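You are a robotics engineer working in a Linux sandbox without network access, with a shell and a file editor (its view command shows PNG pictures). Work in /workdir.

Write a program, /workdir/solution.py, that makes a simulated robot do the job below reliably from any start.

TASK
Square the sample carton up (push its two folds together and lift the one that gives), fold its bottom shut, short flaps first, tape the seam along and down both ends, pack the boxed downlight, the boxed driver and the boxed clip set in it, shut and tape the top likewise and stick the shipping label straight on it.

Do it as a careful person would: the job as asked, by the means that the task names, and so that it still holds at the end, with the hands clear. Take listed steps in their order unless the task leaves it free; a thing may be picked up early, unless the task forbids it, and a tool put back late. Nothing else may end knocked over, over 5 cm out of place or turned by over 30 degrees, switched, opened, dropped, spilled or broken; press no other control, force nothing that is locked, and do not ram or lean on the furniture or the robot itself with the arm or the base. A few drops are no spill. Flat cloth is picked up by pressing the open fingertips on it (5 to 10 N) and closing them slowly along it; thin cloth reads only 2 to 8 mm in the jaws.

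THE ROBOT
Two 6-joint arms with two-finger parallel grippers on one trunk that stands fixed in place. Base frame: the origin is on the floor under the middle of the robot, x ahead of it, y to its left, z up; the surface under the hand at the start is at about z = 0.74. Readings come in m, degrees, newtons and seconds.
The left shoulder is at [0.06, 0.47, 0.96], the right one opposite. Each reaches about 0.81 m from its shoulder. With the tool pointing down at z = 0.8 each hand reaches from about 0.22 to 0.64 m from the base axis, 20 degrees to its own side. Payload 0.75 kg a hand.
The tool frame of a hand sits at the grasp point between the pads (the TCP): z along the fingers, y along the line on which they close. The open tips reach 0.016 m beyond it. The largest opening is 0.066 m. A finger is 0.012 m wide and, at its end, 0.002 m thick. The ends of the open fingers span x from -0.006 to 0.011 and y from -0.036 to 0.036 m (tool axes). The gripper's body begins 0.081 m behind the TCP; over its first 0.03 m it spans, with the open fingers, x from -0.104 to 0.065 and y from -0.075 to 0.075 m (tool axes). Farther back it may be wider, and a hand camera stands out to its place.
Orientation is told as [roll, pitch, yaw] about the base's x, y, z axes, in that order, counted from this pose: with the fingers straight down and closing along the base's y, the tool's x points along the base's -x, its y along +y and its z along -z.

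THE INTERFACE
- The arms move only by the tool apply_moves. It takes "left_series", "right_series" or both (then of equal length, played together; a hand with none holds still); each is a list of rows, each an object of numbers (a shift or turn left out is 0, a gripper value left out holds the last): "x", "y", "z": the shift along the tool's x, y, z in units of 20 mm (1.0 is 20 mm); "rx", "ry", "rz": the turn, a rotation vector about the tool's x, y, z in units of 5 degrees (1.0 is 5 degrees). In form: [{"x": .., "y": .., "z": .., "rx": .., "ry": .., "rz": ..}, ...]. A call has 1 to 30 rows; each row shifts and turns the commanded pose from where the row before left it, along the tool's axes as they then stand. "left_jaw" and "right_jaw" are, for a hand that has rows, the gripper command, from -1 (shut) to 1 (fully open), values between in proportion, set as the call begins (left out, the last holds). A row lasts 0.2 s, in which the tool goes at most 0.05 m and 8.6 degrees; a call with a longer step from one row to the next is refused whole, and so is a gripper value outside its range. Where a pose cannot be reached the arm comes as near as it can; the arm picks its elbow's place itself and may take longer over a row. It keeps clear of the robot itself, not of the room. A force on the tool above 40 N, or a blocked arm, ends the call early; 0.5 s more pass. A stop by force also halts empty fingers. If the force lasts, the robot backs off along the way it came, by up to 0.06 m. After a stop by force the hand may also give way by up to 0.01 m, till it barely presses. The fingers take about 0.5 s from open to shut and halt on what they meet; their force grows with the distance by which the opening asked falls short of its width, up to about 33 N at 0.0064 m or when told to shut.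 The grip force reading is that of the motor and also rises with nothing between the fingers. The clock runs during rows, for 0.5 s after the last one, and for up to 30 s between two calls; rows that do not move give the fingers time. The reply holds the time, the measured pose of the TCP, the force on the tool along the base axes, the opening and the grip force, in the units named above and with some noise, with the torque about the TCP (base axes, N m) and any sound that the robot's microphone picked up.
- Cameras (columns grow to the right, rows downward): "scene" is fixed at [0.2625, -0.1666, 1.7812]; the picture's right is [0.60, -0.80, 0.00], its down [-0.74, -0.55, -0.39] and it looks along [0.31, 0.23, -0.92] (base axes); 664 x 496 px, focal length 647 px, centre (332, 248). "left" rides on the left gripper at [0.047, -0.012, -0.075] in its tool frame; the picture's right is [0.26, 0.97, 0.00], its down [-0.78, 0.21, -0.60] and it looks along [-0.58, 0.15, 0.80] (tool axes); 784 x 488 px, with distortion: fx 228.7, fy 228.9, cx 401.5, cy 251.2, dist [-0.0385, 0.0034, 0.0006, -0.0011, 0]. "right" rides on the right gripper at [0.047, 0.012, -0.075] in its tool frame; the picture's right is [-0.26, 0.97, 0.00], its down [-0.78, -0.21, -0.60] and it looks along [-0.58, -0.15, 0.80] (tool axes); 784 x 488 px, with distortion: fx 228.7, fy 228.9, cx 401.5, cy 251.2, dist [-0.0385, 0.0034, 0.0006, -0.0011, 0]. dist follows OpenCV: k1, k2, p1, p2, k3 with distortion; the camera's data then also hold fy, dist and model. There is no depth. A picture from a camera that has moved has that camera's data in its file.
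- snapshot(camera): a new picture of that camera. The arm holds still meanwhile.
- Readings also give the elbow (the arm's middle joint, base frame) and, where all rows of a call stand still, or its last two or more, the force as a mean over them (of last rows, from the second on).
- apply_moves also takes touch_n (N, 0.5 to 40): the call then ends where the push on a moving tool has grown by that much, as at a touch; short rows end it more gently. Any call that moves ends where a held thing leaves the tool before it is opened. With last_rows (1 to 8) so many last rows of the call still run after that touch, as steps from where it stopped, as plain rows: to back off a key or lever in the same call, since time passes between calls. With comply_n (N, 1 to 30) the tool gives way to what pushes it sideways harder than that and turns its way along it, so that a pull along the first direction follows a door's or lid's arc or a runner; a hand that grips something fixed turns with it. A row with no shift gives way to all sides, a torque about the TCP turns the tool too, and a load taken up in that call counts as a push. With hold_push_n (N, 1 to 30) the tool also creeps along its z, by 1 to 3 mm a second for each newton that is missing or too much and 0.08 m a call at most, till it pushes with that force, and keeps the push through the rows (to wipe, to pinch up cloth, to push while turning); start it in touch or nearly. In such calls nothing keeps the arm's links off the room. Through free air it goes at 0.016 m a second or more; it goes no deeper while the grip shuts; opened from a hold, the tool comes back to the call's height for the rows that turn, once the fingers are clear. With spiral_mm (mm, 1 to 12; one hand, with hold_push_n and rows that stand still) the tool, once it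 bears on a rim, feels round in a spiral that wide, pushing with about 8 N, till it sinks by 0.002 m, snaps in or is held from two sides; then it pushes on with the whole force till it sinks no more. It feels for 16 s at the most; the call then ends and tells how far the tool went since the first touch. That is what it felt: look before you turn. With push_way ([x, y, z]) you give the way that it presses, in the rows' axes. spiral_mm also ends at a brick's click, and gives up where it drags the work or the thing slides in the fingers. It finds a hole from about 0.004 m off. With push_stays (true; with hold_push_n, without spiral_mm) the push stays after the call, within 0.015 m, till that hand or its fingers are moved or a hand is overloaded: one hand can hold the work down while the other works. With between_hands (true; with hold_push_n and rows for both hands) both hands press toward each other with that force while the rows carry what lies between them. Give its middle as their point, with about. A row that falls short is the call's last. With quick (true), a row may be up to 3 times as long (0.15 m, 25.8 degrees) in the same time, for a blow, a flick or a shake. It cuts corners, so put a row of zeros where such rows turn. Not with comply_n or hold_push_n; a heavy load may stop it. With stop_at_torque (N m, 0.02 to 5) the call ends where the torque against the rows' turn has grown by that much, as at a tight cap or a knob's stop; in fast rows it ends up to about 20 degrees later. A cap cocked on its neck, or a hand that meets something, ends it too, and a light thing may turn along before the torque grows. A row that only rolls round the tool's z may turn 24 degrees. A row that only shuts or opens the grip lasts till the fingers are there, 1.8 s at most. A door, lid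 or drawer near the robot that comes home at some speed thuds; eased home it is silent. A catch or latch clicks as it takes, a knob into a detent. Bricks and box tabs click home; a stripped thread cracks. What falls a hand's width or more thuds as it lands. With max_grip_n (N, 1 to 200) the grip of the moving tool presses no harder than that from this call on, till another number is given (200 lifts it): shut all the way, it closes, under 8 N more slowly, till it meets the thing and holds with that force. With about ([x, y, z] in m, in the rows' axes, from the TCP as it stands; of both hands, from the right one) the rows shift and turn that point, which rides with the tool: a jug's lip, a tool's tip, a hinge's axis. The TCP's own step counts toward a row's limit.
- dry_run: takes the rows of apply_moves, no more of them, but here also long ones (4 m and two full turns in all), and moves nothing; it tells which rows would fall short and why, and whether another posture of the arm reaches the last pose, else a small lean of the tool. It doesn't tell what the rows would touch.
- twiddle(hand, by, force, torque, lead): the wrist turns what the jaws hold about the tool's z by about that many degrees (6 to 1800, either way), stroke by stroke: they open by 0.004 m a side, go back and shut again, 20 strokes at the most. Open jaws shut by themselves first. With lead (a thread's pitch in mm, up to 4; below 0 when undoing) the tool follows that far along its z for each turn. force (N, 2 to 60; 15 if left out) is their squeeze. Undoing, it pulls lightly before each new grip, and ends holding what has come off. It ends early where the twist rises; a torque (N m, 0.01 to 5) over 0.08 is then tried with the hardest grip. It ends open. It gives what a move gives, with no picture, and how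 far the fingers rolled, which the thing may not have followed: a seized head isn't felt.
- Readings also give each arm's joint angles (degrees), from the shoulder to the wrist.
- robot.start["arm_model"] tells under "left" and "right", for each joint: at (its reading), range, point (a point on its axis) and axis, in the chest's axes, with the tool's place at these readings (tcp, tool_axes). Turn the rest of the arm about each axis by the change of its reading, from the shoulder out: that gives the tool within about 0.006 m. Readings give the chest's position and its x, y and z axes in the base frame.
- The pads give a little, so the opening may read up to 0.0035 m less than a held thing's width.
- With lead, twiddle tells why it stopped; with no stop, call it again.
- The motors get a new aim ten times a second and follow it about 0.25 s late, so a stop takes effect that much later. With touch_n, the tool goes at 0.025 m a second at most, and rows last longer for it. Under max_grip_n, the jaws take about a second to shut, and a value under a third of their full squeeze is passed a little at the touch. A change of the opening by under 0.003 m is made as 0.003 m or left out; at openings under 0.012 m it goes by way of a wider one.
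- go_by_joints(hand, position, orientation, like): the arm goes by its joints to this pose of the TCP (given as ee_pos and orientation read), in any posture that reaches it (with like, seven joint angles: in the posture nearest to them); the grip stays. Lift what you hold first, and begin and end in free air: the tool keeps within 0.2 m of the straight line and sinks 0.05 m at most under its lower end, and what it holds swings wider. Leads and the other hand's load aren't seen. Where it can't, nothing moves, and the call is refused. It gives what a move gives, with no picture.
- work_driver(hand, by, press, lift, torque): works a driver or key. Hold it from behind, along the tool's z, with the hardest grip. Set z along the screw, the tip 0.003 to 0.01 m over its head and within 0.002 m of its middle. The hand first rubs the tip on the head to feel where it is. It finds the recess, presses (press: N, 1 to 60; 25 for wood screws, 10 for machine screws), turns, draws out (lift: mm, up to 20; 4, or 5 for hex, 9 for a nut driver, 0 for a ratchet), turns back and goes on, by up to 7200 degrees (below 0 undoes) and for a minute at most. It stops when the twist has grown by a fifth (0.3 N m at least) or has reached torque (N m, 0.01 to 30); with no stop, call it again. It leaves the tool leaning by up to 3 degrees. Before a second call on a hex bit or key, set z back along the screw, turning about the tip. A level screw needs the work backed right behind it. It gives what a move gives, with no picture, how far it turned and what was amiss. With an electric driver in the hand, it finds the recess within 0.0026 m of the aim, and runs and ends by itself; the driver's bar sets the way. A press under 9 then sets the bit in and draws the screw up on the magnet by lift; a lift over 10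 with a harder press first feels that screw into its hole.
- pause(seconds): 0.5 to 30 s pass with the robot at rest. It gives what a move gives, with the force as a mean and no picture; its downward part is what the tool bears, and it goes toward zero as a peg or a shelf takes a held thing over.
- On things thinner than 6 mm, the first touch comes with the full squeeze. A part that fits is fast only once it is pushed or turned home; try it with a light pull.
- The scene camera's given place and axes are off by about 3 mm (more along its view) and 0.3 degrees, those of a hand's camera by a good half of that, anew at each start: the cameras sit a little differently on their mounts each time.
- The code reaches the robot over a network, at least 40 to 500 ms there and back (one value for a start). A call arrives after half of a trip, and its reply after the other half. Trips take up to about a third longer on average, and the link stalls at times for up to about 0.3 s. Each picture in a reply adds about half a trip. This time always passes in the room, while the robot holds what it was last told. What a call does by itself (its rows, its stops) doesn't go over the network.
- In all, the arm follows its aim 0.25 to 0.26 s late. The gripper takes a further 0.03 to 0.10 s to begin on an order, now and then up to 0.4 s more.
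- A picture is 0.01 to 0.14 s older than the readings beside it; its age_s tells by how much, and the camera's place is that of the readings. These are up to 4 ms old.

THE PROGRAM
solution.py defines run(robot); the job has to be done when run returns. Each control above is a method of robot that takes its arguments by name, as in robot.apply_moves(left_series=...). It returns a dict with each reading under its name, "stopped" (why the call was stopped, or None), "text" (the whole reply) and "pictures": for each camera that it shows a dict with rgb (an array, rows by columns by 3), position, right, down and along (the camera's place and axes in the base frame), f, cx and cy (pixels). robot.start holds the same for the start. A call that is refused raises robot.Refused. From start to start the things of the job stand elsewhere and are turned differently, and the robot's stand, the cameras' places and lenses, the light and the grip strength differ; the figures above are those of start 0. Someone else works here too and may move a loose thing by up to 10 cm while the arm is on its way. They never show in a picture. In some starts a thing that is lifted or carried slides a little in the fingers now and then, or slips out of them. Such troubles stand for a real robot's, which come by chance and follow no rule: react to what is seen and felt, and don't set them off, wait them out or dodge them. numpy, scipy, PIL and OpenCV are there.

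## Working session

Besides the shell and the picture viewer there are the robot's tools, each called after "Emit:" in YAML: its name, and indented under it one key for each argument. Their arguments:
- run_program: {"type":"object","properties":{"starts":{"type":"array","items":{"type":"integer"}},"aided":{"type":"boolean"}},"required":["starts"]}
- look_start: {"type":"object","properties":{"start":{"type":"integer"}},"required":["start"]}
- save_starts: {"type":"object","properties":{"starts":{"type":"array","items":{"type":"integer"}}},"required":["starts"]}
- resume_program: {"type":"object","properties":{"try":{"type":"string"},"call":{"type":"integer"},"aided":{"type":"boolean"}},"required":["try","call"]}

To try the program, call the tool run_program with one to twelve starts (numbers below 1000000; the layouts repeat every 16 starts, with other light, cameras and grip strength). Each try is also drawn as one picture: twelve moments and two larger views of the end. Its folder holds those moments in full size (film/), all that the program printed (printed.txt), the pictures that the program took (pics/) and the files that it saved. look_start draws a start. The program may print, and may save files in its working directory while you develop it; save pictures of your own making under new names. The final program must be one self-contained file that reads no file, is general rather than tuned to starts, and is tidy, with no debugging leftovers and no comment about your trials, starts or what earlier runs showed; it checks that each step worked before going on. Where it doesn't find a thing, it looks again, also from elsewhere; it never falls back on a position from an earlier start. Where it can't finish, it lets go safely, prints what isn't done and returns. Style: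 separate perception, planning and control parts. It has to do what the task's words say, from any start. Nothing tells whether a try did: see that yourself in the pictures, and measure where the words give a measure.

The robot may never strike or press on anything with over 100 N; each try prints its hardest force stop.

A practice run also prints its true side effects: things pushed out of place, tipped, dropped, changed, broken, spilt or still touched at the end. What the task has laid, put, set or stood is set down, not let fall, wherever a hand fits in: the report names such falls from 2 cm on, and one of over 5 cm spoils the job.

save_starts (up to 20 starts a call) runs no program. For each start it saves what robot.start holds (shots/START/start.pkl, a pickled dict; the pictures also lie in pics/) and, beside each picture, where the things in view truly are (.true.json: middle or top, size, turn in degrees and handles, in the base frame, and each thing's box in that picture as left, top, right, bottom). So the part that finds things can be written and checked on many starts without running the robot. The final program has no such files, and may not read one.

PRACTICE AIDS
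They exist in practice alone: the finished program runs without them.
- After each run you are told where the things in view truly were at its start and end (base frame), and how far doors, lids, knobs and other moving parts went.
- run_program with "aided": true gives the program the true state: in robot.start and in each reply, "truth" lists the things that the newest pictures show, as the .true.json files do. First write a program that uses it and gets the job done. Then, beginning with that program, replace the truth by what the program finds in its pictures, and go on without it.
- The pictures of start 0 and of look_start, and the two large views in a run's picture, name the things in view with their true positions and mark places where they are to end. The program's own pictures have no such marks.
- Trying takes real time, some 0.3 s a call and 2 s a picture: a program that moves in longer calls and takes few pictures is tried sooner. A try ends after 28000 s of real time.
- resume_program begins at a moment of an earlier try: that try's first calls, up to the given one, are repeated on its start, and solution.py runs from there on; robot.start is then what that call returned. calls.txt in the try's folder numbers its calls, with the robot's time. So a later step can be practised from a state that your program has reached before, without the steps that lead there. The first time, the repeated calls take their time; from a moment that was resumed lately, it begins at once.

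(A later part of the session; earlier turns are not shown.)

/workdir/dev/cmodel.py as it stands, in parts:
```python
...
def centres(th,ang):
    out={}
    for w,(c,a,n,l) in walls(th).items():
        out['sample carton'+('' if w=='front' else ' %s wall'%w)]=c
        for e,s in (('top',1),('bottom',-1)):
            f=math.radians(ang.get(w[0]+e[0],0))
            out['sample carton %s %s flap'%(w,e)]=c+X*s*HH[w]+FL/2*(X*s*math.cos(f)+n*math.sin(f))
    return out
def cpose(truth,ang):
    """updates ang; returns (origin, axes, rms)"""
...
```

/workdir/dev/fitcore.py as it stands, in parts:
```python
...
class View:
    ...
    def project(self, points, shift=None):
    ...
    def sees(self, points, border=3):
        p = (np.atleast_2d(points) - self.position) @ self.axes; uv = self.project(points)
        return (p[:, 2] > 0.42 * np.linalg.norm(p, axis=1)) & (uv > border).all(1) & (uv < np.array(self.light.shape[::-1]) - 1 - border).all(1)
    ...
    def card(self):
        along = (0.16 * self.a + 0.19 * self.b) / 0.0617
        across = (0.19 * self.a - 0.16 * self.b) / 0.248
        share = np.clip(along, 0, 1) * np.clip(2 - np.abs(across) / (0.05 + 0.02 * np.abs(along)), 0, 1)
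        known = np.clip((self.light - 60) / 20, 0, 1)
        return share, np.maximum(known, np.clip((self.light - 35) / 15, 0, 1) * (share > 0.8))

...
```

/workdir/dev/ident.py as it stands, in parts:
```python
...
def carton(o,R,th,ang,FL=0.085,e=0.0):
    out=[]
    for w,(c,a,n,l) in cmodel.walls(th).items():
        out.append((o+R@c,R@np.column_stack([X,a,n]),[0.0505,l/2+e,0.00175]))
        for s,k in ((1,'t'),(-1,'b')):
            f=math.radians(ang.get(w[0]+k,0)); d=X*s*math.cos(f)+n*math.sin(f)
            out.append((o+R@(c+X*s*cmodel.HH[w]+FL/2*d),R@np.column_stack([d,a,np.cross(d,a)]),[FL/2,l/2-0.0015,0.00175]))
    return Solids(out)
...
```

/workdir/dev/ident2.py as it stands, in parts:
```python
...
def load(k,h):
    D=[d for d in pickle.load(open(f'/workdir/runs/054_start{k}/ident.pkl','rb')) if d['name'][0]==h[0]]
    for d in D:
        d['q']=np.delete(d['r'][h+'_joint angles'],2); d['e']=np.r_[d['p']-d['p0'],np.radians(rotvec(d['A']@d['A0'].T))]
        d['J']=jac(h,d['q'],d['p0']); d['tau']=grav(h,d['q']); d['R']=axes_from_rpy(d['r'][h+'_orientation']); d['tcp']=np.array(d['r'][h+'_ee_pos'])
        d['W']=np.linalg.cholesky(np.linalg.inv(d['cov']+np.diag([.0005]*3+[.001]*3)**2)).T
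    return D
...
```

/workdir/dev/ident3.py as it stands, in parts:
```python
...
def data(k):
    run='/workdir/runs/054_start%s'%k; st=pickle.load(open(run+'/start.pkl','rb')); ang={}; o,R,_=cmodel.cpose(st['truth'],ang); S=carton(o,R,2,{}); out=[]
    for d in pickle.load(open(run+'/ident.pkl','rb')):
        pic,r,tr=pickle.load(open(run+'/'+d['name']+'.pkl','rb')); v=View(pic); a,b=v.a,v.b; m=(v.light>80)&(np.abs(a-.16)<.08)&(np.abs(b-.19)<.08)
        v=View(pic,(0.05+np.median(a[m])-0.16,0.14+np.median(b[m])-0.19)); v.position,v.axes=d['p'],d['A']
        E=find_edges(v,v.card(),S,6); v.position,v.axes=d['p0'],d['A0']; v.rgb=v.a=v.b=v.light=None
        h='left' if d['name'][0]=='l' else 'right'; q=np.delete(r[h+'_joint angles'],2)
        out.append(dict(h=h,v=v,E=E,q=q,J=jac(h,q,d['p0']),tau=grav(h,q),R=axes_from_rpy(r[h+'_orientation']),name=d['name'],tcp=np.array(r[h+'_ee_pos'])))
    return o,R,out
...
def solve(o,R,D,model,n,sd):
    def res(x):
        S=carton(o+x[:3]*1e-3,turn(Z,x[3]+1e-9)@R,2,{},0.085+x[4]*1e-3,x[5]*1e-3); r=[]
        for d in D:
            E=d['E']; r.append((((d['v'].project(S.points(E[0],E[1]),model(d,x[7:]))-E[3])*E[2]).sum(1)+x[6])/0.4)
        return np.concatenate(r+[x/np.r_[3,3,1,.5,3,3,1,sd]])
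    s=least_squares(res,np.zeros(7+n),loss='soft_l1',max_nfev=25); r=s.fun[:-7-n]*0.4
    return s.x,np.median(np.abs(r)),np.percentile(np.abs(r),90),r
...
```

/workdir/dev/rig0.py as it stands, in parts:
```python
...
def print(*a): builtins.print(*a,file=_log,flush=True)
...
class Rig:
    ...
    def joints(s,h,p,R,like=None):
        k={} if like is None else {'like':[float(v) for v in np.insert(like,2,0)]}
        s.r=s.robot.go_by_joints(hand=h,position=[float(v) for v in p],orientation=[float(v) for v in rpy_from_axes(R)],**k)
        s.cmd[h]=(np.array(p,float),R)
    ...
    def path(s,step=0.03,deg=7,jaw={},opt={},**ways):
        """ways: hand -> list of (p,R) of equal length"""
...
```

```bash
mkdir -p /workdir/dev/src && cd /workdir/dev/src && cat > 10_geometry.py <<'E'
"""Squares up the sample carton, shuts and tapes it round the three boxes, and labels it.

The parts, in this order: geometry, the robot's and the things' shapes, perception, planning,
control, and the steps of the job. Units are metres, degrees, newtons and seconds.
"""
import itertools
import math
from dataclasses import dataclass, field, replace

import cv2
import numpy as np
from scipy.ndimage import map_coordinates
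from scipy.optimize import least_squares
from scipy.spatial.transform import Rotation


class Trouble(Exception):
    """A step cannot go on as planned."""


class OutOfReach(Trouble):
    """An arm cannot take a pose or follow a path."""


# ======================================================================================
# Geometry
# ======================================================================================

X, Y, Z = np.eye(3)
ZERO = np.zeros(3)
TABLE = 0.74


def sin(angle):
    return math.sin(math.radians(angle))


def cos(angle):
    return math.cos(math.radians(angle))


def norm(vector):
    return float(np.linalg.norm(vector))


def unit(vector):
    return np.asarray(vector, float) / norm(vector)


def cross(a, b):
    return np.array([a[1] * b[2] - a[2] * b[1], a[2] * b[0] - a[0] * b[2], a[0] * b[1] - a[1] * b[0]])


def wrap(angle, period=360.0):
    return (angle + period / 2) % period - period / 2


def bearing(vector):
    return math.degrees(math.atan2(vector[1], vector[0]))


def level(angle):
    """The horizontal direction with this bearing."""
    return np.array([cos(angle), sin(angle), 0.0])


def turn(axis, angle):
    """The rotation by an angle about a unit axis."""
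    x, y, z = axis
    k = np.array([[0, -z, y], [z, 0, -x], [-y, x, 0]])
    return np.eye(3) + sin(angle) * k + (1 - cos(angle)) * k @ k


def spin(vector):
    """The rotation that a rotation vector stands for."""
    angle = norm(vector)
    return turn(np.asarray(vector) / angle, angle) if angle > 1e-9 else np.eye(3)


def rotvec(rotation):
    return Rotation.from_matrix(rotation).as_rotvec(degrees=True)


def axes_along(z, x):
    """Axes with this z, and with an x as near to the given one as can be."""
    z = unit(z)
    y = unit(cross(z, x))
    return np.column_stack([cross(y, z), y, z])


class Frame:
    """A place with axes (as columns). As a hand's aim it may carry a force and a torque to exert."""

    def __init__(self, origin=ZERO, axes=np.eye(3), push=ZERO, twist=ZERO):
        self.origin, self.axes = np.array(origin, float), np.array(axes, float)
        self.push, self.twist = np.array(push, float), np.array(twist, float)

    def __matmul__(self, inner):
        return Frame(self.at(inner.origin), self.axes @ inner.axes, self.axes @ inner.push, self.axes @ inner.twist)

    @property
    def yaw(self):
        return bearing(self.axes[:, 0])

    def at(self, local):
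        return self.origin + np.asarray(local, float) @ self.axes.T

    def local(self, point):
        return (np.asarray(point, float) - self.origin) @ self.axes

    def inverse(self):
        return Frame(-self.origin @ self.axes, self.axes.T)

    def shifted(self, shift):
        return Frame(self.origin + shift, self.axes, self.push, self.twist)

    def turned(self, rotation):
        return Frame(self.origin, rotation @ self.axes, self.push, self.twist)

    def nudged(self, change):
        """Shifted by the first three numbers and turned by the last three."""
        return self.shifted(change[:3]).turned(spin(change[3:]))

    def pushing(self, push=ZERO, twist=ZERO):
        return Frame(self.origin, self.axes, push, twist)

    def offset_to(self, other):
        return np.r_[other.origin - self.origin, rotvec(other.axes @ self.axes.T)]

    def blend(self, other, share):
        return self.nudged(share * self.offset_to(other)).pushing(
            self.push + share * (other.push - self.push), self.twist + share * (other.twist - self.twist))


def standing(x, y, z, yaw):
    return Frame([x, y, z], turn(Z, yaw))


class Solids:
    """A set of blocks, each given as its centre, its axes and its half sizes."""

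    def __init__(self, blocks):
        self.centres, self.axes, self.halves = (np.array(part, float) for part in zip(*blocks))

    def __add__(self, other):
        return Solids(self.blocks() + other.blocks())

    def blocks(self):
        return list(zip(self.centres, self.axes, self.halves))

    def placed(self, frame):
        return Solids(zip(frame.at(self.centres), frame.axes @ self.axes, self.halves))

    def points(self, which, local):
        """Points given by a block's number and by coordinates from -1 to 1 within it."""
        return self.centres[which] + np.einsum("nij,nj->ni", self.axes[which], local * self.halves[which])

    def skin(self, spacing=0.02):
        """Points spread over the blocks' faces."""
        points = []
        for centre, axes, half in self.blocks():
            grid = np.array(list(itertools.product(*(np.linspace(-1, 1, int(2 * h / spacing) + 2) for h in half))))
            points.append(centre + (grid[np.abs(grid).max(1) == 1] * half) @ axes.T)
        return np.vstack(points)

    def distance(self, points):
        """How far each point is from the nearest block; below zero inside one."""
        beyond = np.abs(np.einsum("nbi,bij->nbj", points[:, None] - self.centres, self.axes)) - self.halves
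        return (np.linalg.norm(np.maximum(beyond, 0), axis=2) + np.minimum(beyond.max(2), 0)).min(1)

    def hits(self, eye, rays):
        """How far each ray from the eye goes till it meets a block; infinite where it meets none."""
        start = np.einsum("bij,bi->bj", self.axes, eye - self.centres)
        way = np.einsum("bij,ni->nbj", self.axes, rays)
        way = np.where(np.abs(way) < 1e-12, 1e-12, way)
        a, b = (-self.halves - start) / way, (self.halves - start) / way
        near, far = np.minimum(a, b).max(2), np.maximum(a, b).min(2)
        return np.where((near < far) & (near > 0), near, np.inf).min(1)

    def outline(self, eye, spacing, gap):
        """Samples of the outline seen from the eye, as arguments for points(), and the way out at each.

        Spacing and gap are angles of view, in radians; a slit narrower than the gap is no outline.
        """
        which, local, outward = [], [np.zeros((0, 3))], []
        for n, (centre, axes, half) in enumerate(self.blocks()):
            e = (eye - centre) @ axes
            for k, si, sj in itertools.product(range(3), (-1, 1), (-1, 1)):
                i, j = (k + 1) % 3, (k + 2) % 3
                count = int(2 * half[k] / (spacing * max(norm(e), 0.1)))
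                if count and (si * e[i] > half[i]) != (sj * e[j] > half[j]):
                    u = np.zeros((count, 3))
                    u[:, i], u[:, j], u[:, k] = si, sj, (2 * np.arange(count) + 1) / count - 1
                    out = cross(u[0] * half - e, np.eye(3)[k])
                    which += [n] * count
                    local.append(u)
                    outward += [axes @ unit(out * math.copysign(1, out[i] * si + out[j] * sj))] * count
        which, local, outward = np.array(which, int), np.vstack(local), np.reshape(outward, (-1, 3))
        rays = self.points(which, local) - eye
        rays /= np.linalg.norm(rays, axis=1)[:, None]
        free = np.all([np.isinf(self.hits(eye, rays + k * gap * outward)) for k in (0.15, 1.0, 2.5)], axis=0)
        return which[free], local[free], outward[free]


def block(low, high):
    low, high = np.array(low, float), np.array(high, float)
    return (low + high) / 2, np.eye(3), (high - low) / 2


def disc(x, y, radius, low, high, count=8):
    """An upright cylinder, as blocks that make a polygon."""
    half = [radius, radius * math.tan(math.pi / 2 / count), (high - low) / 2]
    return [([x, y, (low + high) / 2], turn(Z, 180 * k / count), half) for k in range(count)]
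E
cat > 20_shapes.py <<'E'


# ======================================================================================
# The robot's shape
# ======================================================================================

HANDS = ("left", "right")
SIDE = {"left": 1.0, "right": -1.0}
DOWN = np.diag([-1.0, 1.0, -1.0])
UPPER_ARM, FOREARM, WRIST_TO_TCP = np.array([0.0595, 0.0, 0.3]), 0.3, 0.2
JOINT_RANGES = np.array([[-175, 175], [-104, 70], [24, 178], [-175, 175], [-105, 126], [-175, 175]], float)
WIDEST = 0.066
FINGERTIP = Frame([0.0, 0.0, 0.015])


def shoulder(hand):
    return np.array([0.06, 0.47 * SIDE[hand], 0.96])


class Posture:
    """Where an arm's parts are at given joint angles."""

    def __init__(self, hand, joints):
        s = SIDE[hand]
        waist = turn(Z, -s * joints[0])
        forearm = waist @ turn(Y, joints[1] + joints[2])
        rolled = forearm @ turn(Z, -s * joints[3])
        axes = rolled @ turn(Y, joints[4]) @ turn(Z, -s * joints[5])
        self.shoulder = shoulder(hand)
        self.elbow = self.shoulder + waist @ turn(Y, joints[1]) @ UPPER_ARM
        self.wrist = self.elbow + FOREARM * forearm[:, 2]
        self.tcp = Frame(self.wrist + WRIST_TO_TCP * axes[:, 2], axes)
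        self.hinges = np.array([-s * Z, waist[:, 1], waist[:, 1], -s * forearm[:, 2], rolled[:, 1], -s * axes[:, 2]])

    def jacobian(self, point):
        """How a point of the hand shifts and turns for a radian of each joint."""
        pivots = np.array([self.shoulder] * 2 + [self.elbow] + [self.wrist] * 3)
        return np.vstack([np.cross(self.hinges, point - pivots).T, self.hinges.T])


def joint_solutions(hand, tcp):
    """The joint angles that give this pose, one set for each way of bending the wrist."""
    s, upper = SIDE[hand], norm(UPPER_ARM)
    wrist = tcp.at([0, 0, -WRIST_TO_TCP]) - shoulder(hand)
    span = norm(wrist)
    if not 0.05 < span < upper + FOREARM:
        return []
    crook = math.degrees(math.atan2(UPPER_ARM[0], UPPER_ARM[2]))
    lift = math.degrees(math.atan2(norm(wrist[:2]), wrist[2])
                        - math.acos((upper ** 2 + span ** 2 - FOREARM ** 2) / (2 * upper * span))) - crook
    bend = 180 + crook - math.degrees(math.acos((upper ** 2 + FOREARM ** 2 - span ** 2) / (2 * upper * FOREARM)))
    m = (turn(Z, bearing(wrist)) @ turn(Y, lift + bend)).T @ tcp.axes
    nod, roll, last = math.degrees(math.acos(np.clip(m[2, 2], -1, 1))), bearing(m[:, 2]), bearing([-m[2, 0], m[2, 1]])
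    return [np.array([-s * bearing(wrist), lift, bend, wrap(flip - s * roll), sign * nod, wrap(flip - s * last)])
            for flip, sign in ((0, 1), (180, -1))]


def joint_margin(joints):
    return float(min((joints - JOINT_RANGES[:, 0]).min(), (JOINT_RANGES[:, 1] - joints).min()))


def hand_solids(opening):
    """The hand in its tool frame: fingers, rail, body, cameras and wrist."""
    blocks = [block([-0.027, -0.077, -0.103], [0.027, 0.077, -0.078]),
              block([-0.043, -0.02, -0.14], [0.01, 0.02, -0.1]),
              block([-0.12, -0.028, -0.143], [-0.06, 0.028, -0.1]),
              block([0.04, -0.025, -0.098], [0.064, 0.025, -0.076]),
              block([-0.04, -0.04, -0.23], [0.04, 0.04, -0.14])]
    for side, (low, high, wide, thick) in itertools.product(
            (-1, 1), ((0.005, 0.015, 0.007, 0.005), (-0.01, 0.005, 0.011, 0.01),
                      (-0.03, -0.01, 0.018, 0.017), (-0.078, -0.03, 0.028, 0.027))):
        blocks.append(([0, side * (opening + thick) / 2, (low + high) / 2], np.eye(3),
                       [wide, thick / 2, (high - low) / 2]))
    return Solids(blocks)


# ======================================================================================
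# The things' shapes
# ======================================================================================

LENGTH, WIDTH, BOARD, FLAP, FLAP_INSET = 0.24, 0.17, 0.0035, 0.086, 0.003
SHORT_HINGE, LONG_HINGE = 0.047, 0.0505
LID = LONG_HINGE + BOARD
SHORT, LONG = slice(0, 2), slice(2, 4)


@dataclass
class Carton:
    """The carton about its middle: x along its length, y along its width, z toward its upper end.

    Flaps are counted +x, -x (short) and +y, -y (long); each has an angle from 0 (in line with its
    wall) to 90 (shut). The corner angle is 90 when the carton is square and near 0 when it is flat.
    """
    frame: Frame
    corner: float = 90.0
    upper: np.ndarray = field(default_factory=lambda: np.zeros(4))
    lower: np.ndarray = field(default_factory=lambda: np.zeros(4))

    def walls(self):
        """For each wall: the middle of its inner face, its outward normal, length and half height."""
        slant = np.array([-cos(self.corner), sin(self.corner), 0.0])
        end = cross(slant, Z)
        return [(X * LENGTH / 2, end, WIDTH, SHORT_HINGE), (-X * LENGTH / 2, -end, WIDTH, SHORT_HINGE),
                (slant * WIDTH / 2, Y, LENGTH, LONG_HINGE), (-slant * WIDTH / 2, -Y, LENGTH, LONG_HINGE)]

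    def solids(self):
        blocks = []
        for (middle, out, length, height), upper, lower in zip(self.walls(), self.upper, self.lower):
            along = cross(Z, out)
            blocks.append((middle + out * BOARD / 2, np.column_stack([out, along, Z]),
                           [BOARD / 2, length / 2, LONG_HINGE]))
            for up, angle in ((Z, upper), (-Z, lower)):
                way, face = up * cos(angle) - out * sin(angle), out * cos(angle) + up * sin(angle)
                blocks.append((middle + up * height + way * FLAP / 2 + face * BOARD / 2,
                               np.column_stack([face, along, way]), [BOARD / 2, length / 2 - FLAP_INSET, FLAP / 2]))
        return Solids(blocks).placed(self.frame)


def lying_carton(x, y, yaw, corner):
    """The carton on a long wall, with that wall's middle at x, y and the length along the yaw."""
    axes = np.column_stack([level(yaw), Z, cross(level(yaw), Z)])
    middle = Frame([x, y, TABLE + BOARD], axes).at(np.array([-cos(corner), sin(corner), 0]) * WIDTH / 2)
    return Carton(Frame(middle, axes), corner)
E
cd /workdir; python3 - <<'E'
import sys; sys.path.insert(0,'dev')
import pickle, numpy as np
from PIL import Image
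import glob
ims=[]
for k,names in ((3,['l03','r05','scene']),(11,['l08','r11','scene']),(12,['l14','r20','scene'])):
    row=[]
    for n in names:
        im=np.array(Image.open(f'runs/054_start{k}/{n}.png'))
        im=im[:380] if n!='scene' else np.array(Image.fromarray(im).resize((509,380)))
        row.append(im if n=='scene' else im[:,130:680])
    ims.append(np.hstack(row))
Image.fromarray(np.vstack(ims)).save('pics/m.png')
E
```

```text
(no output)
```

View /workdir/pics/m.png

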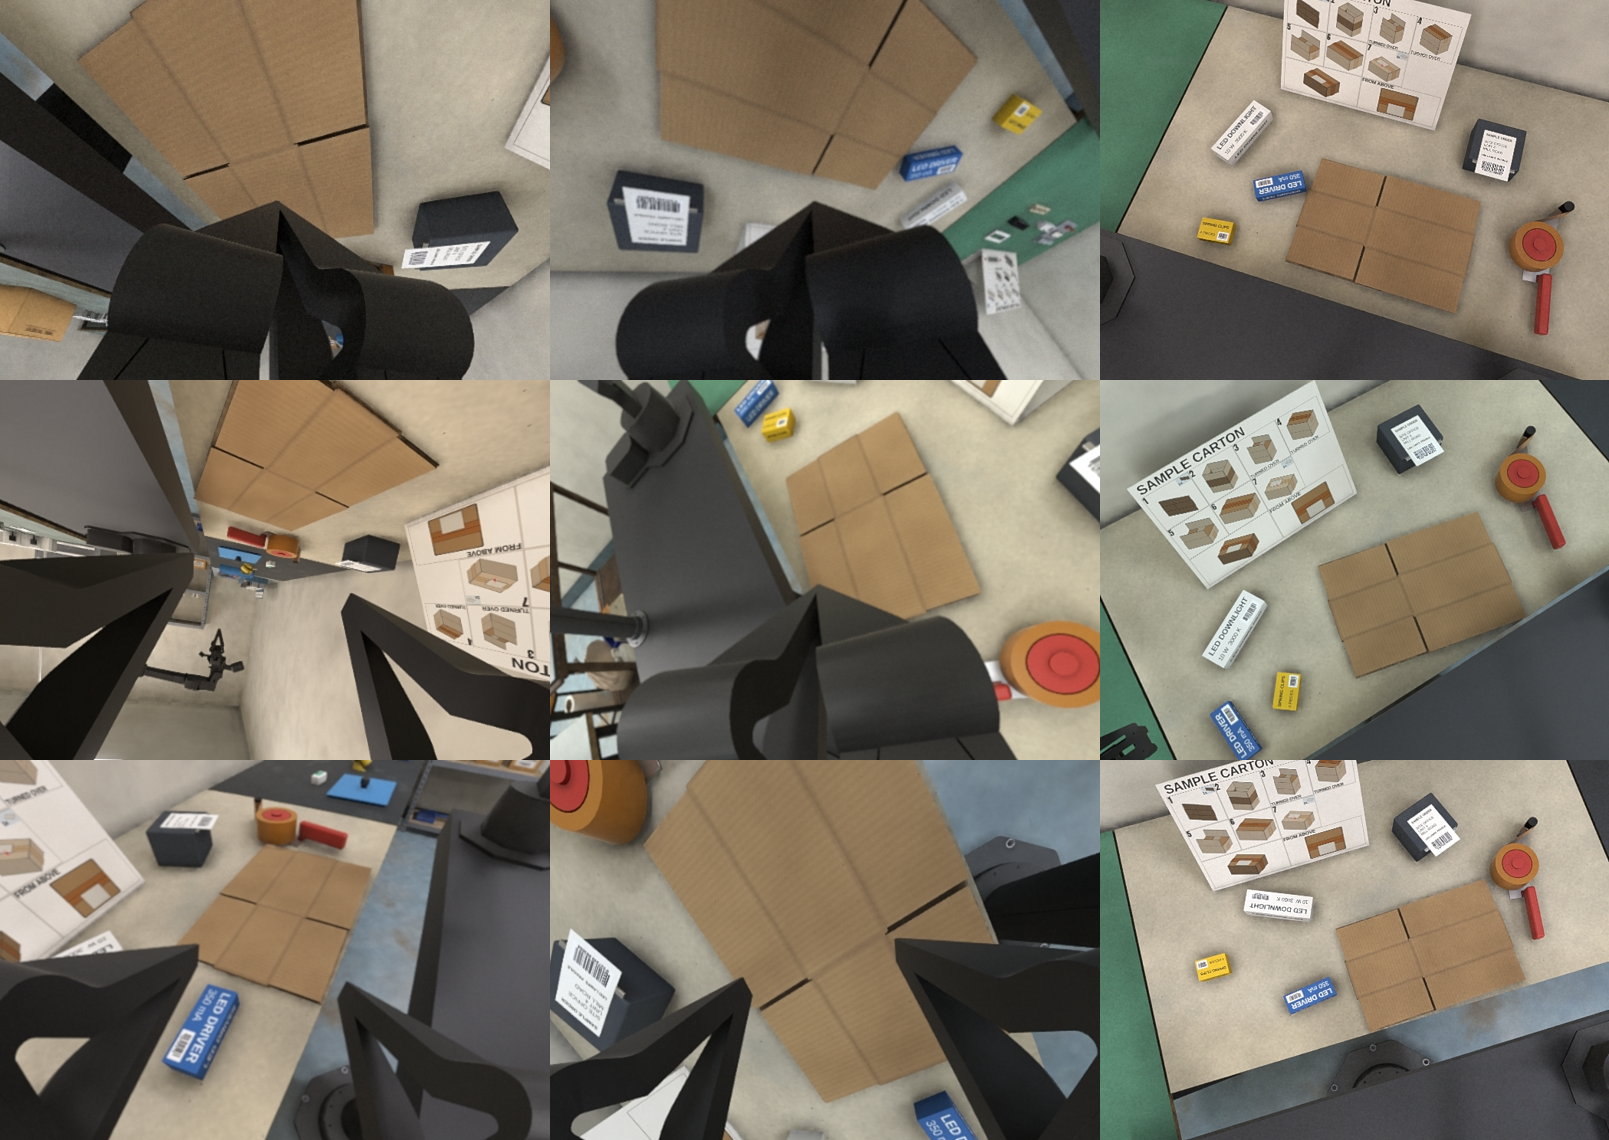

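```bash
cd /workdir; cat > dev/build.py <<'E'
"""src/*.py -> dev/prog.py (with #dev lines) and dev/final.py (without)"""
import glob,re
src=''.join(open(f).read() for f in sorted(glob.glob('/workdir/dev/src/*.py')))
open('/workdir/dev/prog.py','w').write(src)
open('/workdir/dev/final.py','w').write(''.join(l for l in src.splitlines(True) if '#dev' not in l))
E
python3 dev/build.py; cat > /tmp/c.py <<'E'
import sys; sys.path.insert(0,'/workdir/dev')
from fitcore import *
import pickle,json,cmodel,glob
np.set_printoptions(suppress=True,linewidth=220,precision=2)
def col(v,P):
    P=P[v.sees(P)]
    if len(P)<10: return None
    uv=v.project(P).round().astype(int); a,b,l=(im[uv[:,1],uv[:,0]] for im in (v.a,v.b,v.light))
    return np.array([a,b,l]).T
def rect(c,size,yaw,z,k=0.8):
    g=np.array([(i,j,0) for i in np.linspace(-k,k,15) for j in np.linspace(-k,k,15)])*[size[0]/2,size[1]/2,0]
    return np.array([c[0],c[1],z])+g@turn(Z,yaw+1e-6).T
for k in range(16):
    st=pickle.load(open(f'/workdir/shots/{k}/start.pkl','rb')); T={t['name']:t for t in json.load(open(glob.glob(f'/workdir/shots/{k}/pics/*scene.true.json')[0]))['things']}
    v=View(st['pictures']['scene'],(0,0)); out={}
    c=T['sample carton']; o=np.array(c['centre'])+turn(Z,c['yaw'])@X*0.085
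    C=col(v,rect(o,(.41,.27),c['yaw'],.748)); C=C[C[:,2]>75]; card=np.median(C,0)
    C=col(v,rect((.45,0),(.5,1.1),0,.74,1)); C=C[(np.abs(C[:,:2]-card[:2]+[.16,.19])<.07).all(1)&(C[:,2]>85)]; tab=np.median(C,0)
    s='%2d tab %s card %s'%(k,tab,np.r_[card[:2]-tab[:2],card[2]/tab[2]])
    for n,key,test in (('boxed downlight','W',lambda C:C[:,2]>tab[2]*.9),('boxed driver','B',lambda C:C[:,0]<-.3),('boxed clip set','Y',lambda C:C[:,1]>.6),('shipping label','L',lambda C:C[:,2]>tab[2]*.9)):
        if n in T:
            t=T[n]; C=col(v,rect(t['centre'],t['size'],t['yaw'],t['foot_top_z'][1]))
            if C is not None and test(C).sum()>8: m=np.median(C[test(C)],0); s+=' %s %s'%(key,np.r_[m[:2]-tab[:2],m[2]/tab[2]])
    print(s)
E
python3 /tmp/c.py
```

```text
Traceback (most recent call last):
  File "/tmp/c.py", line 16, in <module>
    c=T['sample carton']; o=np.array(c['centre'])+turn(Z,c['yaw'])@X*0.085
      ~^^^^^^^^^^^^^^^^^
KeyError: 'sample carton'
```

```bash
cd /workdir; python3 - <<'E'
s=open('/tmp/c.py').read()
s=s.replace("""T={t['name']:t for t in json.load(open(glob.glob(f'/workdir/shots/{k}/pics/*scene.true.json')[0]))['things']}""","""T={t['name']:t for f in glob.glob(f'/workdir/shots/{k}/pics/*.true.json') for t in json.load(open(f))['things']}""")
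s=s.replace("""c=T['sample carton']; o=np.array(c['centre'])+turn(Z,c['yaw'])@X*0.085""","""o,R,_=cmodel.cpose(list(T.values()),{}); c={'yaw':math.degrees(math.atan2(-R[1,1],-R[0,1]))}; o=o+turn(Z,c['yaw'])@X*0.085""")
open('/tmp/c.py','w').write(s)
E
python3 /tmp/c.py
```

```text
 0 tab [  0.04   0.11 161.48] card [0.16 0.2  0.74] W [-0.05 -0.1   1.35] B [-0.46 -0.54  0.7 ] Y [0.13 1.07 0.88] L [-0.04 -0.11  1.42]
 1 tab [  0.07   0.13 149.74] card [0.16 0.19 0.73] W [-0.04 -0.1   1.4 ] B [-0.49 -0.57  0.7 ] Y [0.12 0.9  0.97] L [-0.04 -0.11  1.37]
 2 tab [  0.1    0.16 153.07] card [0.17 0.19 0.71] W [-0.05 -0.11  1.35] B [-0.5  -0.57  0.67] Y [0.12 0.84 0.9 ] L [-0.05 -0.11  1.45]
 3 tab [  0.08   0.13 160.4 ] card [0.16 0.19 0.72] W [-0.05 -0.11  1.43] B [-0.47 -0.56  0.7 ] Y [0.12 0.88 1.02] L [-0.05 -0.11  1.42]
 4 tab [  0.08   0.15 165.03] card [0.16 0.19 0.73] W [-0.05 -0.11  1.43] B [-0.48 -0.58  0.64] Y [0.12 0.99 0.98] L [-0.05 -0.11  1.42]
 5 tab [  0.11   0.18 166.73] card [0.17 0.19 0.75] W [-0.08 -0.11  1.44] B [-0.51 -0.58  0.65] Y [0.12 0.99 0.99] L [-0.1  -0.14  1.47]
 6 tab [  0.05   0.1  174.24] card [0.16 0.19 0.75] W [-0.05 -0.1   1.37] B [-0.46 -0.54  0.7 ] Y [0.12 0.95 0.97] L [-0.05 -0.11  1.33]
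 7 tab [  0.08   0.13 152.53] card [0.16 0.18 0.72] W [-0.05 -0.11  1.43] B [-0.47 -0.56  0.73] Y [0.13 1.03 0.97] L [-0.05 -0.12  1.52]
 8 tab [  0.04   0.11 150.59] card [0.16 0.19 0.74] W [-0.04 -0.11  1.45] B [-0.45 -0.54  0.68] Y [0.13 0.93 1.01] L [-0.04 -0.1   1.43]
 9 tab [  0.05   0.14 174.99] card [0.16 0.2  0.73] W [-0.05 -0.12  1.38] B [-0.49 -0.56  0.72] Y [0.11 1.04 0.99] L [-0.05 -0.13  1.39]
10 tab [  0.05   0.14 148.5 ] card [0.16 0.19 0.74] W [-0.05 -0.11  1.49] B [-0.47 -0.57  0.72] Y [0.12 0.94 1.02] L [-0.05 -0.11  1.28]
11 tab [  0.     0.12 162.9 ] card [0.16 0.19 0.69] W [-0.05 -0.11  1.38] B [-0.41 -0.52  0.69] Y [0.12 0.89 0.92] L [-0.05 -0.11  1.42]
12 tab [  0.05   0.1  179.63] card [0.15 0.19 0.76] W [-0.04 -0.1   1.32] B [-0.45 -0.55  0.67] Y [0.13 1.   0.91] L [-0.04 -0.1   1.38]
13 tab [  0.09   0.16 149.47] card [0.17 0.19 0.71] W [-0.04 -0.11  1.38] B [-0.49 -0.58  0.69] Y [0.13 0.93 1.01] L [-0.04 -0.11  1.36]
14 tab [  0.09   0.14 160.11] card [0.16 0.19 0.73] W [-0.05 -0.11  1.35] B [-0.46 -0.55  0.66] Y [0.13 1.02 0.95] L [-0.04 -0.11  1.37]
15 tab [  0.11   0.17 147.32] card [0.17 0.19 0.7 ] W [-0.04 -0.11  1.37] B [-0.5  -0.59  0.66] Y [0.13 1.03 0.96] L [-0.04 -0.11  1.39]
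```

```bash
cd /workdir/dev/src && cat > 30_perception.py <<'E'


# ======================================================================================
# Perception: pictures, colours and outlines
# ======================================================================================

@dataclass(frozen=True)
class Colour:
    """A colour as log(R/G) and log(G/B), counted from the table's, which cancels light and cast."""
    chroma: tuple
    stray: float
    strongest: float = 3.5
    dimmest: float = 0.28
    on_dark: bool = False


CARD = Colour((0.16, 0.19), 0.06)
WHITE = Colour((-0.045, -0.10), 0.05, strongest=2.0, dimmest=0.62)
PAPER = replace(WHITE, dimmest=0.8, on_dark=True)
BLUE = Colour((-0.42, -0.5), 0.14, dimmest=0.2)
YELLOW = Colour((0.11, 0.8), 0.15)
RED = Colour((0.7, -0.03), 0.13, dimmest=0.2, on_dark=True)
TAPE = Colour((0.36, 0.46), 0.1, dimmest=0.2)

# The top view of the table, on which pictures are laid out.
CELL = 0.004
PLAN_X, PLAN_Y = np.arange(0.12, 0.88, CELL), np.arange(-0.66, 0.58, CELL)


class View:
    """One picture, with the place of its camera and its colours."""

    def __init__(self, camera, picture, joints=None):
        self.camera, self.joints = camera, joints
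        axes = Rotation.from_matrix(np.column_stack([picture[k] for k in ("right", "down", "along")])).as_matrix()
        self.given = self.frame = Frame(picture["position"], axes)
        self.focal = np.array([picture["f"], picture.get("fy", picture["f"])])
        self.centre = np.array([picture["cx"], picture["cy"]]) - 0.5
        self.distortion = np.array(picture.get("dist", [0.0] * 5), float)
        soft = cv2.GaussianBlur(np.asarray(picture["rgb"], np.float32)[..., :3], (0, 0), 0.7) + 4
        self.light, self.chroma = soft.mean(2), -np.diff(np.log(soft), axis=2)
        self.tint, self.level, self.bias = np.zeros(2), 160.0, 0.0
        self.rgb = np.asarray(picture["rgb"])[..., :3]  #dev

    def project(self, points, frame=None):
        p = (frame or self.frame).local(np.atleast_2d(points))
        x, y = (p[:, :2] / np.maximum(p[:, 2:], 0.4 * np.linalg.norm(p, axis=1)[:, None])).T
        k1, k2, p1, p2, k3 = self.distortion
        r = x * x + y * y
        s = 1 + r * (k1 + r * (k2 + r * k3))
        bent = [x * s + 2 * p1 * x * y + p2 * (r + 2 * x * x), y * s + p1 * (r + 2 * y * y) + 2 * p2 * x * y]
        return np.column_stack(bent) * self.focal + self.centre

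    def sees(self, points, border=3):
        p, at = self.frame.local(np.atleast_2d(points)), self.project(points)
        inside = (at > border) & (at < np.array(self.light.shape[::-1]) - 1 - border)
        return (p[:, 2] > 0.42 * np.linalg.norm(p, axis=1)) & inside.all(1)

    def plan(self, image, height):
        """The image laid out on the table's top view at a height; zero where it shows nothing."""
        points = np.dstack(np.meshgrid(PLAN_X, PLAN_Y, [height], indexing="ij")).reshape(-1, 3)
        at = np.where(self.sees(points)[:, None], self.project(points), -9).astype(np.float32)
        return cv2.remap(image.astype(np.float32), at.reshape(len(PLAN_X), -1, 2), None, cv2.INTER_LINEAR)

    def guess_tint(self):
        """The table's colour, found as the one that stands beside the carton's in the picture."""
        light, chroma = self.plan(self.light, TABLE), self.plan(self.chroma, TABLE)
        chroma = chroma[light > 70]
        bins = np.arange(-0.205, 0.6, 0.01)
        counts = cv2.GaussianBlur(np.histogram2d(*chroma.T, bins=[bins, bins])[0], (0, 0), 1.5)
        da, db = (round(c / 0.01) for c in CARD.chroma)
        both = counts[:-da, :-db] * counts[da:, db:]
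        tint = bins[list(np.unravel_index(both.argmax(), both.shape))] + 0.005
        card = chroma[(np.abs(chroma - tint - CARD.chroma) < 0.05).all(1)]
        return np.median(card, 0) - CARD.chroma if len(card) > 300 else np.full(2, np.nan)

    def set_tint(self, tint):
        self.tint = tint
        table = self.light[self.bare_table()]
        if len(table) > 2000:
            self.level = float(np.percentile(table, 60))

    def bare_table(self):
        return (np.abs(self.chroma - self.tint) < [0.045, 0.055]).all(2) & (self.light > 75)

    def layer(self, colour):
        """For each pixel, how much it has of the colour, and how sure that is: the robot is dark."""
        a, b = np.moveaxis(self.chroma - self.tint.astype(np.float32), 2, 0)
        ca, cb = colour.chroma
        size = math.hypot(ca, cb)
        along, across = (ca * a + cb * b) / size ** 2, (cb * a - ca * b) / size
        light = self.light / self.level
        share = (np.clip(along, 0, 1) * np.clip(2 - np.abs(across) / colour.stray / (0.7 + 0.3 * np.abs(along)), 0, 1)
                 * np.clip(2 * (colour.strongest - along) + 1, 0, 1) * np.clip((light - colour.dimmest) / 0.1 + 1, 0, 1))
        sure = np.maximum(np.clip((light - max(colour.dimmest, 0.42)) / 0.1 + 0.5, 0, 1), share > 0.8)
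        return share, np.ones_like(sure) if colour.on_dark else sure


class Edges:
    """Where a colour really ends in a view, near samples of the outline that some solids would have."""
    FLANK = 4

    def __init__(self, view, layer, solids, reach, screen=None):
        eye, focal = view.frame.origin, view.focal[0]
        which, local, outward = solids.outline(eye, 6 / focal, 1.5 / focal)
        rays = solids.points(which, local) - eye
        keep = view.sees(eye + rays)
        if screen is not None:
            keep &= screen.hits(eye, rays) > 0.995
        which, local, outward, rays = which[keep], local[keep], outward[keep], rays[keep]
        at = view.project(eye + rays)
        normal = (view.project(eye + rays + 1e-4 * np.cross(outward, rays)) - at)[:, ::-1] * [1, -1]
        normal *= np.sign(((view.project(eye + rays + 1e-4 * outward) - at) * normal).sum(1))[:, None]
        normal /= np.linalg.norm(normal, axis=1)[:, None] + 1e-12
        found, good, plain = self.scan(layer, at, normal, reach)
        self.view, self.expected = view, int((plain | good).sum())
        self.which, self.local, self.normal = which[good], local[good], normal[good]
        self.found = (at + found[:, None] * normal)[good]

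    def scan(self, layer, at, normal, reach):
        """Along each normal: how far out the step lies, whether it is one, and whether one could show."""
        w = self.FLANK
        steps = np.arange(-reach - w, reach + w + 1)
        line = (at[:, None] + steps[None, :, None] * normal[:, None])[..., ::-1].transpose(2, 0, 1)
        share, sure = (map_coordinates(image, line, order=1) for image in layer)
        total = np.cumsum(np.pad((2 * share - 1) * sure, ((0, 0), (1, 0))), 1)
        mid = np.arange(w, len(steps) - w)
        score = (total[:, mid] - total[:, mid - w] - total[:, mid + w + 1] + total[:, mid + 1]) / (2 * w)
        best = np.argmax(score - 0.15 * np.abs(steps[mid]) / reach, 1)
        rows, window = np.arange(len(best))[:, None], mid[best][:, None] + np.arange(-w, w + 1)
        step = share[rows, window]
        high, low = step[:, :2].mean(1)[:, None], step[:, -2:].mean(1)[:, None]
        width = np.clip((step[:, 1:-1] - low) / np.maximum(high - low, 0.1), -0.2, 1.2).sum(1)
        good = (score[rows[:, 0], best] > 0.5) & (sure[rows, window].min(1) > 0.3)
        return steps[mid[best]] - w + 0.5 + width, good, sure[:, reach:reach + 2 * w + 1].min(1) > 0.5

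    def misses(self, solids, frame=None):
        """By how many pixels the outline of the solids lies outside the edges found."""
        at = self.view.project(solids.points(self.which, self.local), frame)
        return ((at - self.found) * self.normal).sum(1) - self.view.bias


def robust_fit(misses, numbers, prior, spread, noise):
    """The numbers near the prior that make most misses small, and how uncertain each of them stays."""
    for _ in range(2):
        miss = misses(numbers)
        slope = np.column_stack([(misses(numbers + 1e-3 * step) - miss) / 1e-3 for step in np.diag(spread)])
        change = np.zeros(len(numbers))
        for widen in (4, 3, 2, 1.5, 1, 1, 1):
            weight = 0.3 / ((widen * noise) ** 2 + (miss + slope @ change) ** 2)
            normal = slope.T @ (weight[:, None] * slope) + np.eye(len(numbers))
            change = np.linalg.solve(normal, (prior - numbers) / spread - slope.T @ (weight * miss))
        numbers = numbers + change * spread
    return numbers, np.sqrt(np.diag(np.linalg.inv(normal))) * spread


@dataclass
class Fit:
    """A fitted shape: its numbers, their uncertainty, and how much of its outline the pictures bear out."""
    numbers: np.ndarray
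    doubt: np.ndarray
    matched: int
    expected: int

    @property
    def share(self):
        return self.matched / max(self.expected, 1)

    @property
    def merit(self):
        return self.matched - 0.5 * (self.expected - self.matched)


def fit_outline(views, colours, shape, prior, spread, reaches=(12, 6, 4), screen=None):
    """Fits the numbers from which shape() makes solids, one set for each colour, to the views."""
    prior, spread = np.array(prior, float), np.array(spread, float)
    layers = [(view, k, view.layer(colour)) for view in views for k, colour in enumerate(colours)]
    numbers = prior

    def misses(values):
        parts = shape(values)
        return np.concatenate([found.misses(parts[k]) for k, found in edges])

    for reach in reaches:
        solids = shape(numbers)
        screens = [[part for part in solids + [screen] if part is not None and part is not own] for own in solids]
        edges = [(k, Edges(view, layer, solids[k], reach, sum(screens[k][1:], screens[k][0]) if screens[k] else None))
                 for view, k, layer in layers]
        numbers, doubt = robust_fit(misses, numbers, prior, spread, max(0.5, reach / 8))
    return Fit(numbers, doubt, int((np.abs(misses(numbers)) < 1.5).sum()), sum(found.expected for _, found in edges))


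def shadow(solids, eye, height, middle):
    """What the solids cover on the top view at a height, seen from the eye, in cells round the middle."""
    corners = np.array(list(itertools.product((-1, 1), repeat=3)))
    cells = []
    for centre, axes, half in solids.blocks():
        rays = centre + (corners * half) @ axes.T - eye
        spots = eye + rays * ((height - eye[2]) / np.minimum(rays[:, 2:], -0.03))
        cells.append(np.clip((spots - middle)[:, 1::-1] / CELL, -90, 90))
    half = int(np.abs(cells).max()) + 8
    image = np.zeros((2 * half + 1, 2 * half + 1), np.uint8)
    for spots in cells:
        cv2.fillConvexPoly(image, cv2.convexHull(np.rint((spots + half) * 8).astype(np.int32)), 1, shift=3)
    return image


def search(views, colour, solids, height, yaws, near=None, within=0.15, count=3):
    """The likeliest x, y and yaw at which solids, given about x = y = 0, show in the colour.

    With a place to look near, their outline is taken as each camera would see it there; without one,
    as from above.
    """
    plans = []
    for view in views:
        share, sure = view.layer(colour)
        plans.append((view.frame.origin, view.plan((2 * share - 1) * sure, height)))
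    middle = ZERO if near is None else np.r_[near[:2], 0.0]
    if near is None:
        plans = [(100 * Z, sum(plan for _, plan in plans))]
    scores = np.zeros((len(yaws), len(PLAN_X), len(PLAN_Y)), np.float32)
    for score, yaw in zip(scores, yaws):
        for eye, plan in plans:
            inside = shadow(solids.placed(standing(*middle, yaw)), eye, height, middle)
            rim = cv2.dilate(inside, np.ones((7, 7), np.uint8)) - inside
            core = cv2.erode(inside, np.ones((9, 9), np.uint8))
            kernel = (inside - 0.7 * core - rim).astype(np.float32)
            score += cv2.filter2D(plan, -1, kernel, borderType=cv2.BORDER_CONSTANT)
    x, y = np.meshgrid(PLAN_X, PLAN_Y, indexing="ij")
    if near is not None:
        scores[:, np.hypot(x - near[0], y - near[1]) > within] = -np.inf
    places = []
    while len(places) < count and np.isfinite(scores.max()):
        k, i, j = np.unravel_index(scores.argmax(), scores.shape)
        places.append((PLAN_X[i], PLAN_Y[j], yaws[k]))
        scores[:, np.hypot(x - PLAN_X[i], y - PLAN_Y[j]) < 0.04] = -np.inf
    return places


# ======================================================================================
# Perception: where the hands and the cameras truly are
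# ======================================================================================

class Calibration:
    """Each arm's joint offsets, foot and camera mount, the scene camera's error, and the cameras' colours."""
    ARM_SPREAD = [2, 0.6, 0.6, 3, 2, 4] + [0.003] * 3 + [0.0016] * 3 + [0.18] * 3
    SCENE_SPREAD = [0.004] * 3 + [0.3] * 3
    SPREAD = np.array(ARM_SPREAD * 2 + SCENE_SPREAD + [0.5] * 3)
    CAMERAS = HANDS + ("scene",)

    def __init__(self, numbers=None):
        self.numbers = np.zeros(len(self.SPREAD)) if numbers is None else numbers
        self.tints = {}

    def of_arm(self, hand):
        """Joint offsets, shift of the foot, error of the camera's mount."""
        first = HANDS.index(hand) * len(self.ARM_SPREAD)
        return np.split(self.numbers[first:first + len(self.ARM_SPREAD)], [6, 9])

    def true_tcp(self, hand, joints):
        offsets, foot, _ = self.of_arm(hand)
        return Posture(hand, joints + offsets).tcp.shifted(foot)

    def camera_frame(self, view):
        if view.camera == "scene":
            return view.given.nudged(self.numbers[-9:-3])
        mount = Posture(view.camera, view.joints).tcp.inverse() @ view.given
        return self.true_tcp(view.camera, view.joints) @ mount.nudged(self.of_arm(view.camera)[2])

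    def edge_bias(self, view):
        return self.numbers[-3:][self.CAMERAS.index(view.camera)]

    def correct(self, view):
        view.frame, view.bias = self.camera_frame(view), self.edge_bias(view)
        view.set_tint(self.tints[view.camera] if view.camera in self.tints else view.guess_tint())
        return view

    def learn_tints(self, views):
        for camera in {view.camera for view in views}:
            self.tints[camera] = np.nanmedian([view.guess_tint() for view in views if view.camera == camera], 0)


def aim_camera(view, solids):
    """Moves a view's camera till the solids of card fit its picture; gives the edges that it then finds."""
    layer, start, change = view.layer(CARD), view.frame, np.zeros(6)
    for reach in (40, 25, 12, 6, 4):
        view.frame = start.nudged(change)
        edges = Edges(view, layer, solids, reach)
        change, _ = robust_fit(lambda c: edges.misses(solids, start.nudged(c)), change, np.zeros(6),
                               np.array([0.01] * 3 + [3.0] * 3), max(0.5, reach / 8))
    return edges


def calibrate(calibration, views, place):
    """Fits the calibration and the flat carton's x, y and yaw together, to views of that carton.

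    Gives the carton's place and, for each view, the share of the outline that then fits.
    """
    def misses(values):
        trial, solids = Calibration(values[3:]), flat_carton(*values[:3]).solids()
        return np.concatenate([found.misses(solids, trial.camera_frame(found.view)) + found.view.bias
                               - trial.edge_bias(found.view) for found in edges])

    calibration.learn_tints(views)
    prior, spread = np.r_[place, np.zeros(len(Calibration.SPREAD))], np.r_[0.02, 0.02, 3.0, Calibration.SPREAD]
    numbers = np.r_[place, calibration.numbers]
    edges = [aim_camera(calibration.correct(view), flat_carton(*place).solids()) for view in views]
    for noise, reach in ((3.0, 8), (0.8, 4), (0.4, 4)):
        numbers, _ = robust_fit(misses, numbers, prior, spread, noise)
        calibration.numbers, solids = numbers[3:], flat_carton(*numbers[:3]).solids()
        edges = [Edges(calibration.correct(view), view.layer(CARD), solids, reach) for view in views]
    return numbers[:3], [(np.abs(found.misses(solids)) < 1.5).sum() / max(found.expected, 30) for found in edges]


# ======================================================================================
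# Perception: the things
# ======================================================================================

def find_flat_carton(views):
    """The flat carton's x, y and yaw, or None."""
    fits = [fit_outline(views, [CARD], lambda v: [flat_carton(*v).solids()], place, [0.02, 0.02, 5])
            for place in search(views, CARD, flat_carton(0, 0, 0).solids(), TABLE, np.arange(30, 151, 4), count=1)]
    best = max(fits, key=lambda fit: fit.merit)
    return best.numbers if best.share > 0.6 and best.matched > 40 else None
E
python3 - <<'E'
p='/workdir/dev/src/20_shapes.py'; s=open(p).read()
s+='''

def flat_carton(x, y, yaw):
    """The carton as it comes, folded flat, with its middle at x, y."""
    return lying_carton(*(np.array([x, y]) + level(yaw)[:2] * WIDTH / 2), yaw, 2.0)
'''
open(p,'w').write(s)
E
cd /workdir; python3 dev/build.py; cat > dev/t_cal.py <<'E'
import sys; sys.path.insert(0,'/workdir/dev')
from prog import *
import pickle,glob,time,cmodel
np.set_printoptions(suppress=True,linewidth=220,precision=2)
for k in (3,11,12):
    run='/workdir/runs/054_start%d'%k; st=pickle.load(open(run+'/start.pkl','rb')); o,R,_=cmodel.cpose(st['truth'],{})
    tp=np.r_[(o-R[:,1]*0.085)[:2]*1000,bearing(R[:,1])]
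    for sub in (range(0,20,2),range(10,30,2)):
        cal=Calibration(); sc=cal.correct(View('scene',pickle.load(open(run+'/scene.pkl','rb'))[0])); t=time.time()
        place=find_flat_carton([sc]); t1=time.time()-t; V=[sc]
        for h in HANDS:
            for i in sub:
                try: pic,r,_=pickle.load(open(run+'/%s%02d.pkl'%(h[0],i),'rb'))
                except FileNotFoundError: continue
                V.append(View(h,pic,np.delete(r[h+'_joint angles'],2)))
        t=time.time(); p2,sh=calibrate(cal,V,place)
        print(k,'true',tp,'scene',place*[1000,1000,1],'cal',p2*[1000,1000,1],'t %.1f %.1f'%(t1,time.time()-t),'share',np.array(sh).round(1))
        for h in HANDS: a,b,c=cal.of_arm(h); print('   ',h,a,b*1000,c[:3]*1000,c[3:],cal.tints[h],np.nanstd([v.guess_tint() for v in V if v.camera==h],0)*100)
        print('    scene',cal.numbers[-9:-6]*1000,cal.numbers[-6:])
E
python3 dev/t_cal.py
```

```text
3 true [ 375.   -104.08   90.  ] scene [ 370.08 -108.37   90.07] cal [ 377.02 -101.73   90.28] t 0.1 3.5 share [1. 1. 1. 1. 1. 1. 1. 1. 1. 1. 1. 1. 1. 1. 1. 1. 1. 1. 1. 1. 1.]
    left [-0.03  0.14  0.64 -1.94  0.16 -2.71] [ 0.49 -2.07  2.88] [ 0.35 -0.12  0.48] [0.12 0.06 0.01] [0.05 0.12] [0.09 0.2 ]
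    right [-0.61 -0.18  0.28  2.2  -1.87 -5.06] [-1.48  1.1   0.73] [0.75 0.55 1.82] [-0.05  0.04 -0.01] [0.03 0.09] [0.17 0.16]
    scene [1.48 1.47 0.37] [ 0.24 -0.3   0.14  0.09  0.27  0.42]
3 true [ 375.   -104.08   90.  ] scene [ 370.08 -108.37   90.07] cal [ 376.64 -101.4    90.35] t 0.1 3.4 share [1.  1.  1.  1.  0.9 1.  1.  1.  1.  1.  1.  1.  1.  1.  1.  1.  1.  1.  1.  1.  1. ]
    left [ 0.01  0.12  0.7  -1.93  0.15 -2.63] [ 0.93 -1.68  2.93] [ 0.51 -0.24  1.05] [0.07 0.   0.  ] [0.05 0.12] [0.12 0.22]
    right [-0.52 -0.11  0.19  2.2  -1.86 -4.98] [-1.83  0.66  1.67] [0.42 0.79 2.22] [-0.03  0.08 -0.02] [0.03 0.09] [0.17 0.12]
    scene [1.34 1.53 0.32] [ 0.24 -0.29  0.2   0.22  0.14  0.43]
11 true [360.13 -74.54  78.02] scene [364.18 -75.89  78.26] cal [363.84 -72.69  78.24] t 0.1 3.9 share [1.  1.  0.9 1.  1.  1.  1.  1.  0.9 1.  1.  1.  1.  1.  1.  1.  1.  1.  1.  1.  1. ]
    left [-0.29  0.24 -0.19  0.   -0.09  4.37] [ 0.42 -0.69  1.  ] [-3.17  0.63  2.92] [-0.07 -0.15 -0.01] [0.1  0.19] [0.23 0.25]
    right [ 0.14 -0.12  0.52 -0.55 -2.15 -1.52] [0.09 1.58 0.41] [ 1.5  -0.38  3.65] [0.17 0.04 0.  ] [0.04 0.16] [0.21 0.31]
    scene [-0.9  -1.72 -3.55] [ 0.23 -0.07  0.02  0.23  0.19  0.01]
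11 true [360.13 -74.54  78.02] scene [364.18 -75.89  78.26] cal [364.48 -73.23  78.34] t 0.2 4.0 share [1.  1.  1.  0.9 1.  1.  1.  1.  1.  1.  1.  1.  1.  1.  1.  1.  1.  1.  1.  1.  1. ]
    left [-0.29  0.21 -0.22  0.03 -0.09  4.44] [ 0.85 -0.29  1.47] [-3.25  0.64  3.83] [-0.07 -0.17 -0.01] [0.1  0.19] [0.17 0.14]
    right [ 0.05  0.12  0.36 -0.56 -2.17 -1.68] [-0.43  1.36  1.4 ] [ 1.66 -0.14  2.63] [0.21 0.01 0.  ] [0.04 0.16] [0.26 0.32]
    scene [-0.76 -2.02 -3.63] [ 0.21 -0.08  0.1   0.1   0.01  0.  ]
12 true [ 429.87 -187.16   92.05] scene [ 425.48 -190.2    91.93] cal [ 431.8  -191.04   91.95] t 0.1 4.7 share [1.  0.9 1.  1.  1.  1.  1.  1.  1.  1.  1.  1.  1.  1.  1.  1.  1.  0.9 1.  1.  1. ]
    left [-1.05 -0.04 -0.36  3.64  0.11  1.79] [-0.04  0.31  2.23] [ 1.59 -0.29  1.25] [ 0.07  0.03 -0.01] [0.06 0.13] [0.31 0.22]
    right [ 1.33  0.03 -0.25 -4.39 -0.52 -5.57] [-1.27  0.51 -1.91] [-0.99  0.81  1.81] [ 0.23  0.04 -0.02] [0.02 0.11] [0.18 0.16]
    scene [ 2.09 -1.42  1.25] [ 0.01 -0.2   0.09  0.3   0.03  0.35]
12 true [ 429.87 -187.16   92.05] scene [ 425.48 -190.2    91.93] cal [ 431.86 -190.02   91.89] t 0.1 5.7 share [1.  1.  1.  1.  1.  1.  0.9 1.  1.  1.  1.  1.  0.9 1.  1.  1.  1.  1.  1.  1.  1. ]
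    left [-1.07  0.   -0.4   3.62  0.1   1.7 ] [-0.27  0.02  1.64] [ 1.18 -1.02  0.54] [-0.    0.07  0.  ] [0.06 0.13] [0.13 0.13]
    right [ 1.4  -0.02 -0.26 -4.37 -0.55 -5.42] [-1.08  0.53 -1.85] [-1.49  1.04  3.11] [ 0.23  0.08 -0.02] [0.02 0.11] [0.12 0.15]
    scene [ 2.15 -0.98  1.38] [ 0.05 -0.21  0.04  0.31  0.18  0.35]
```

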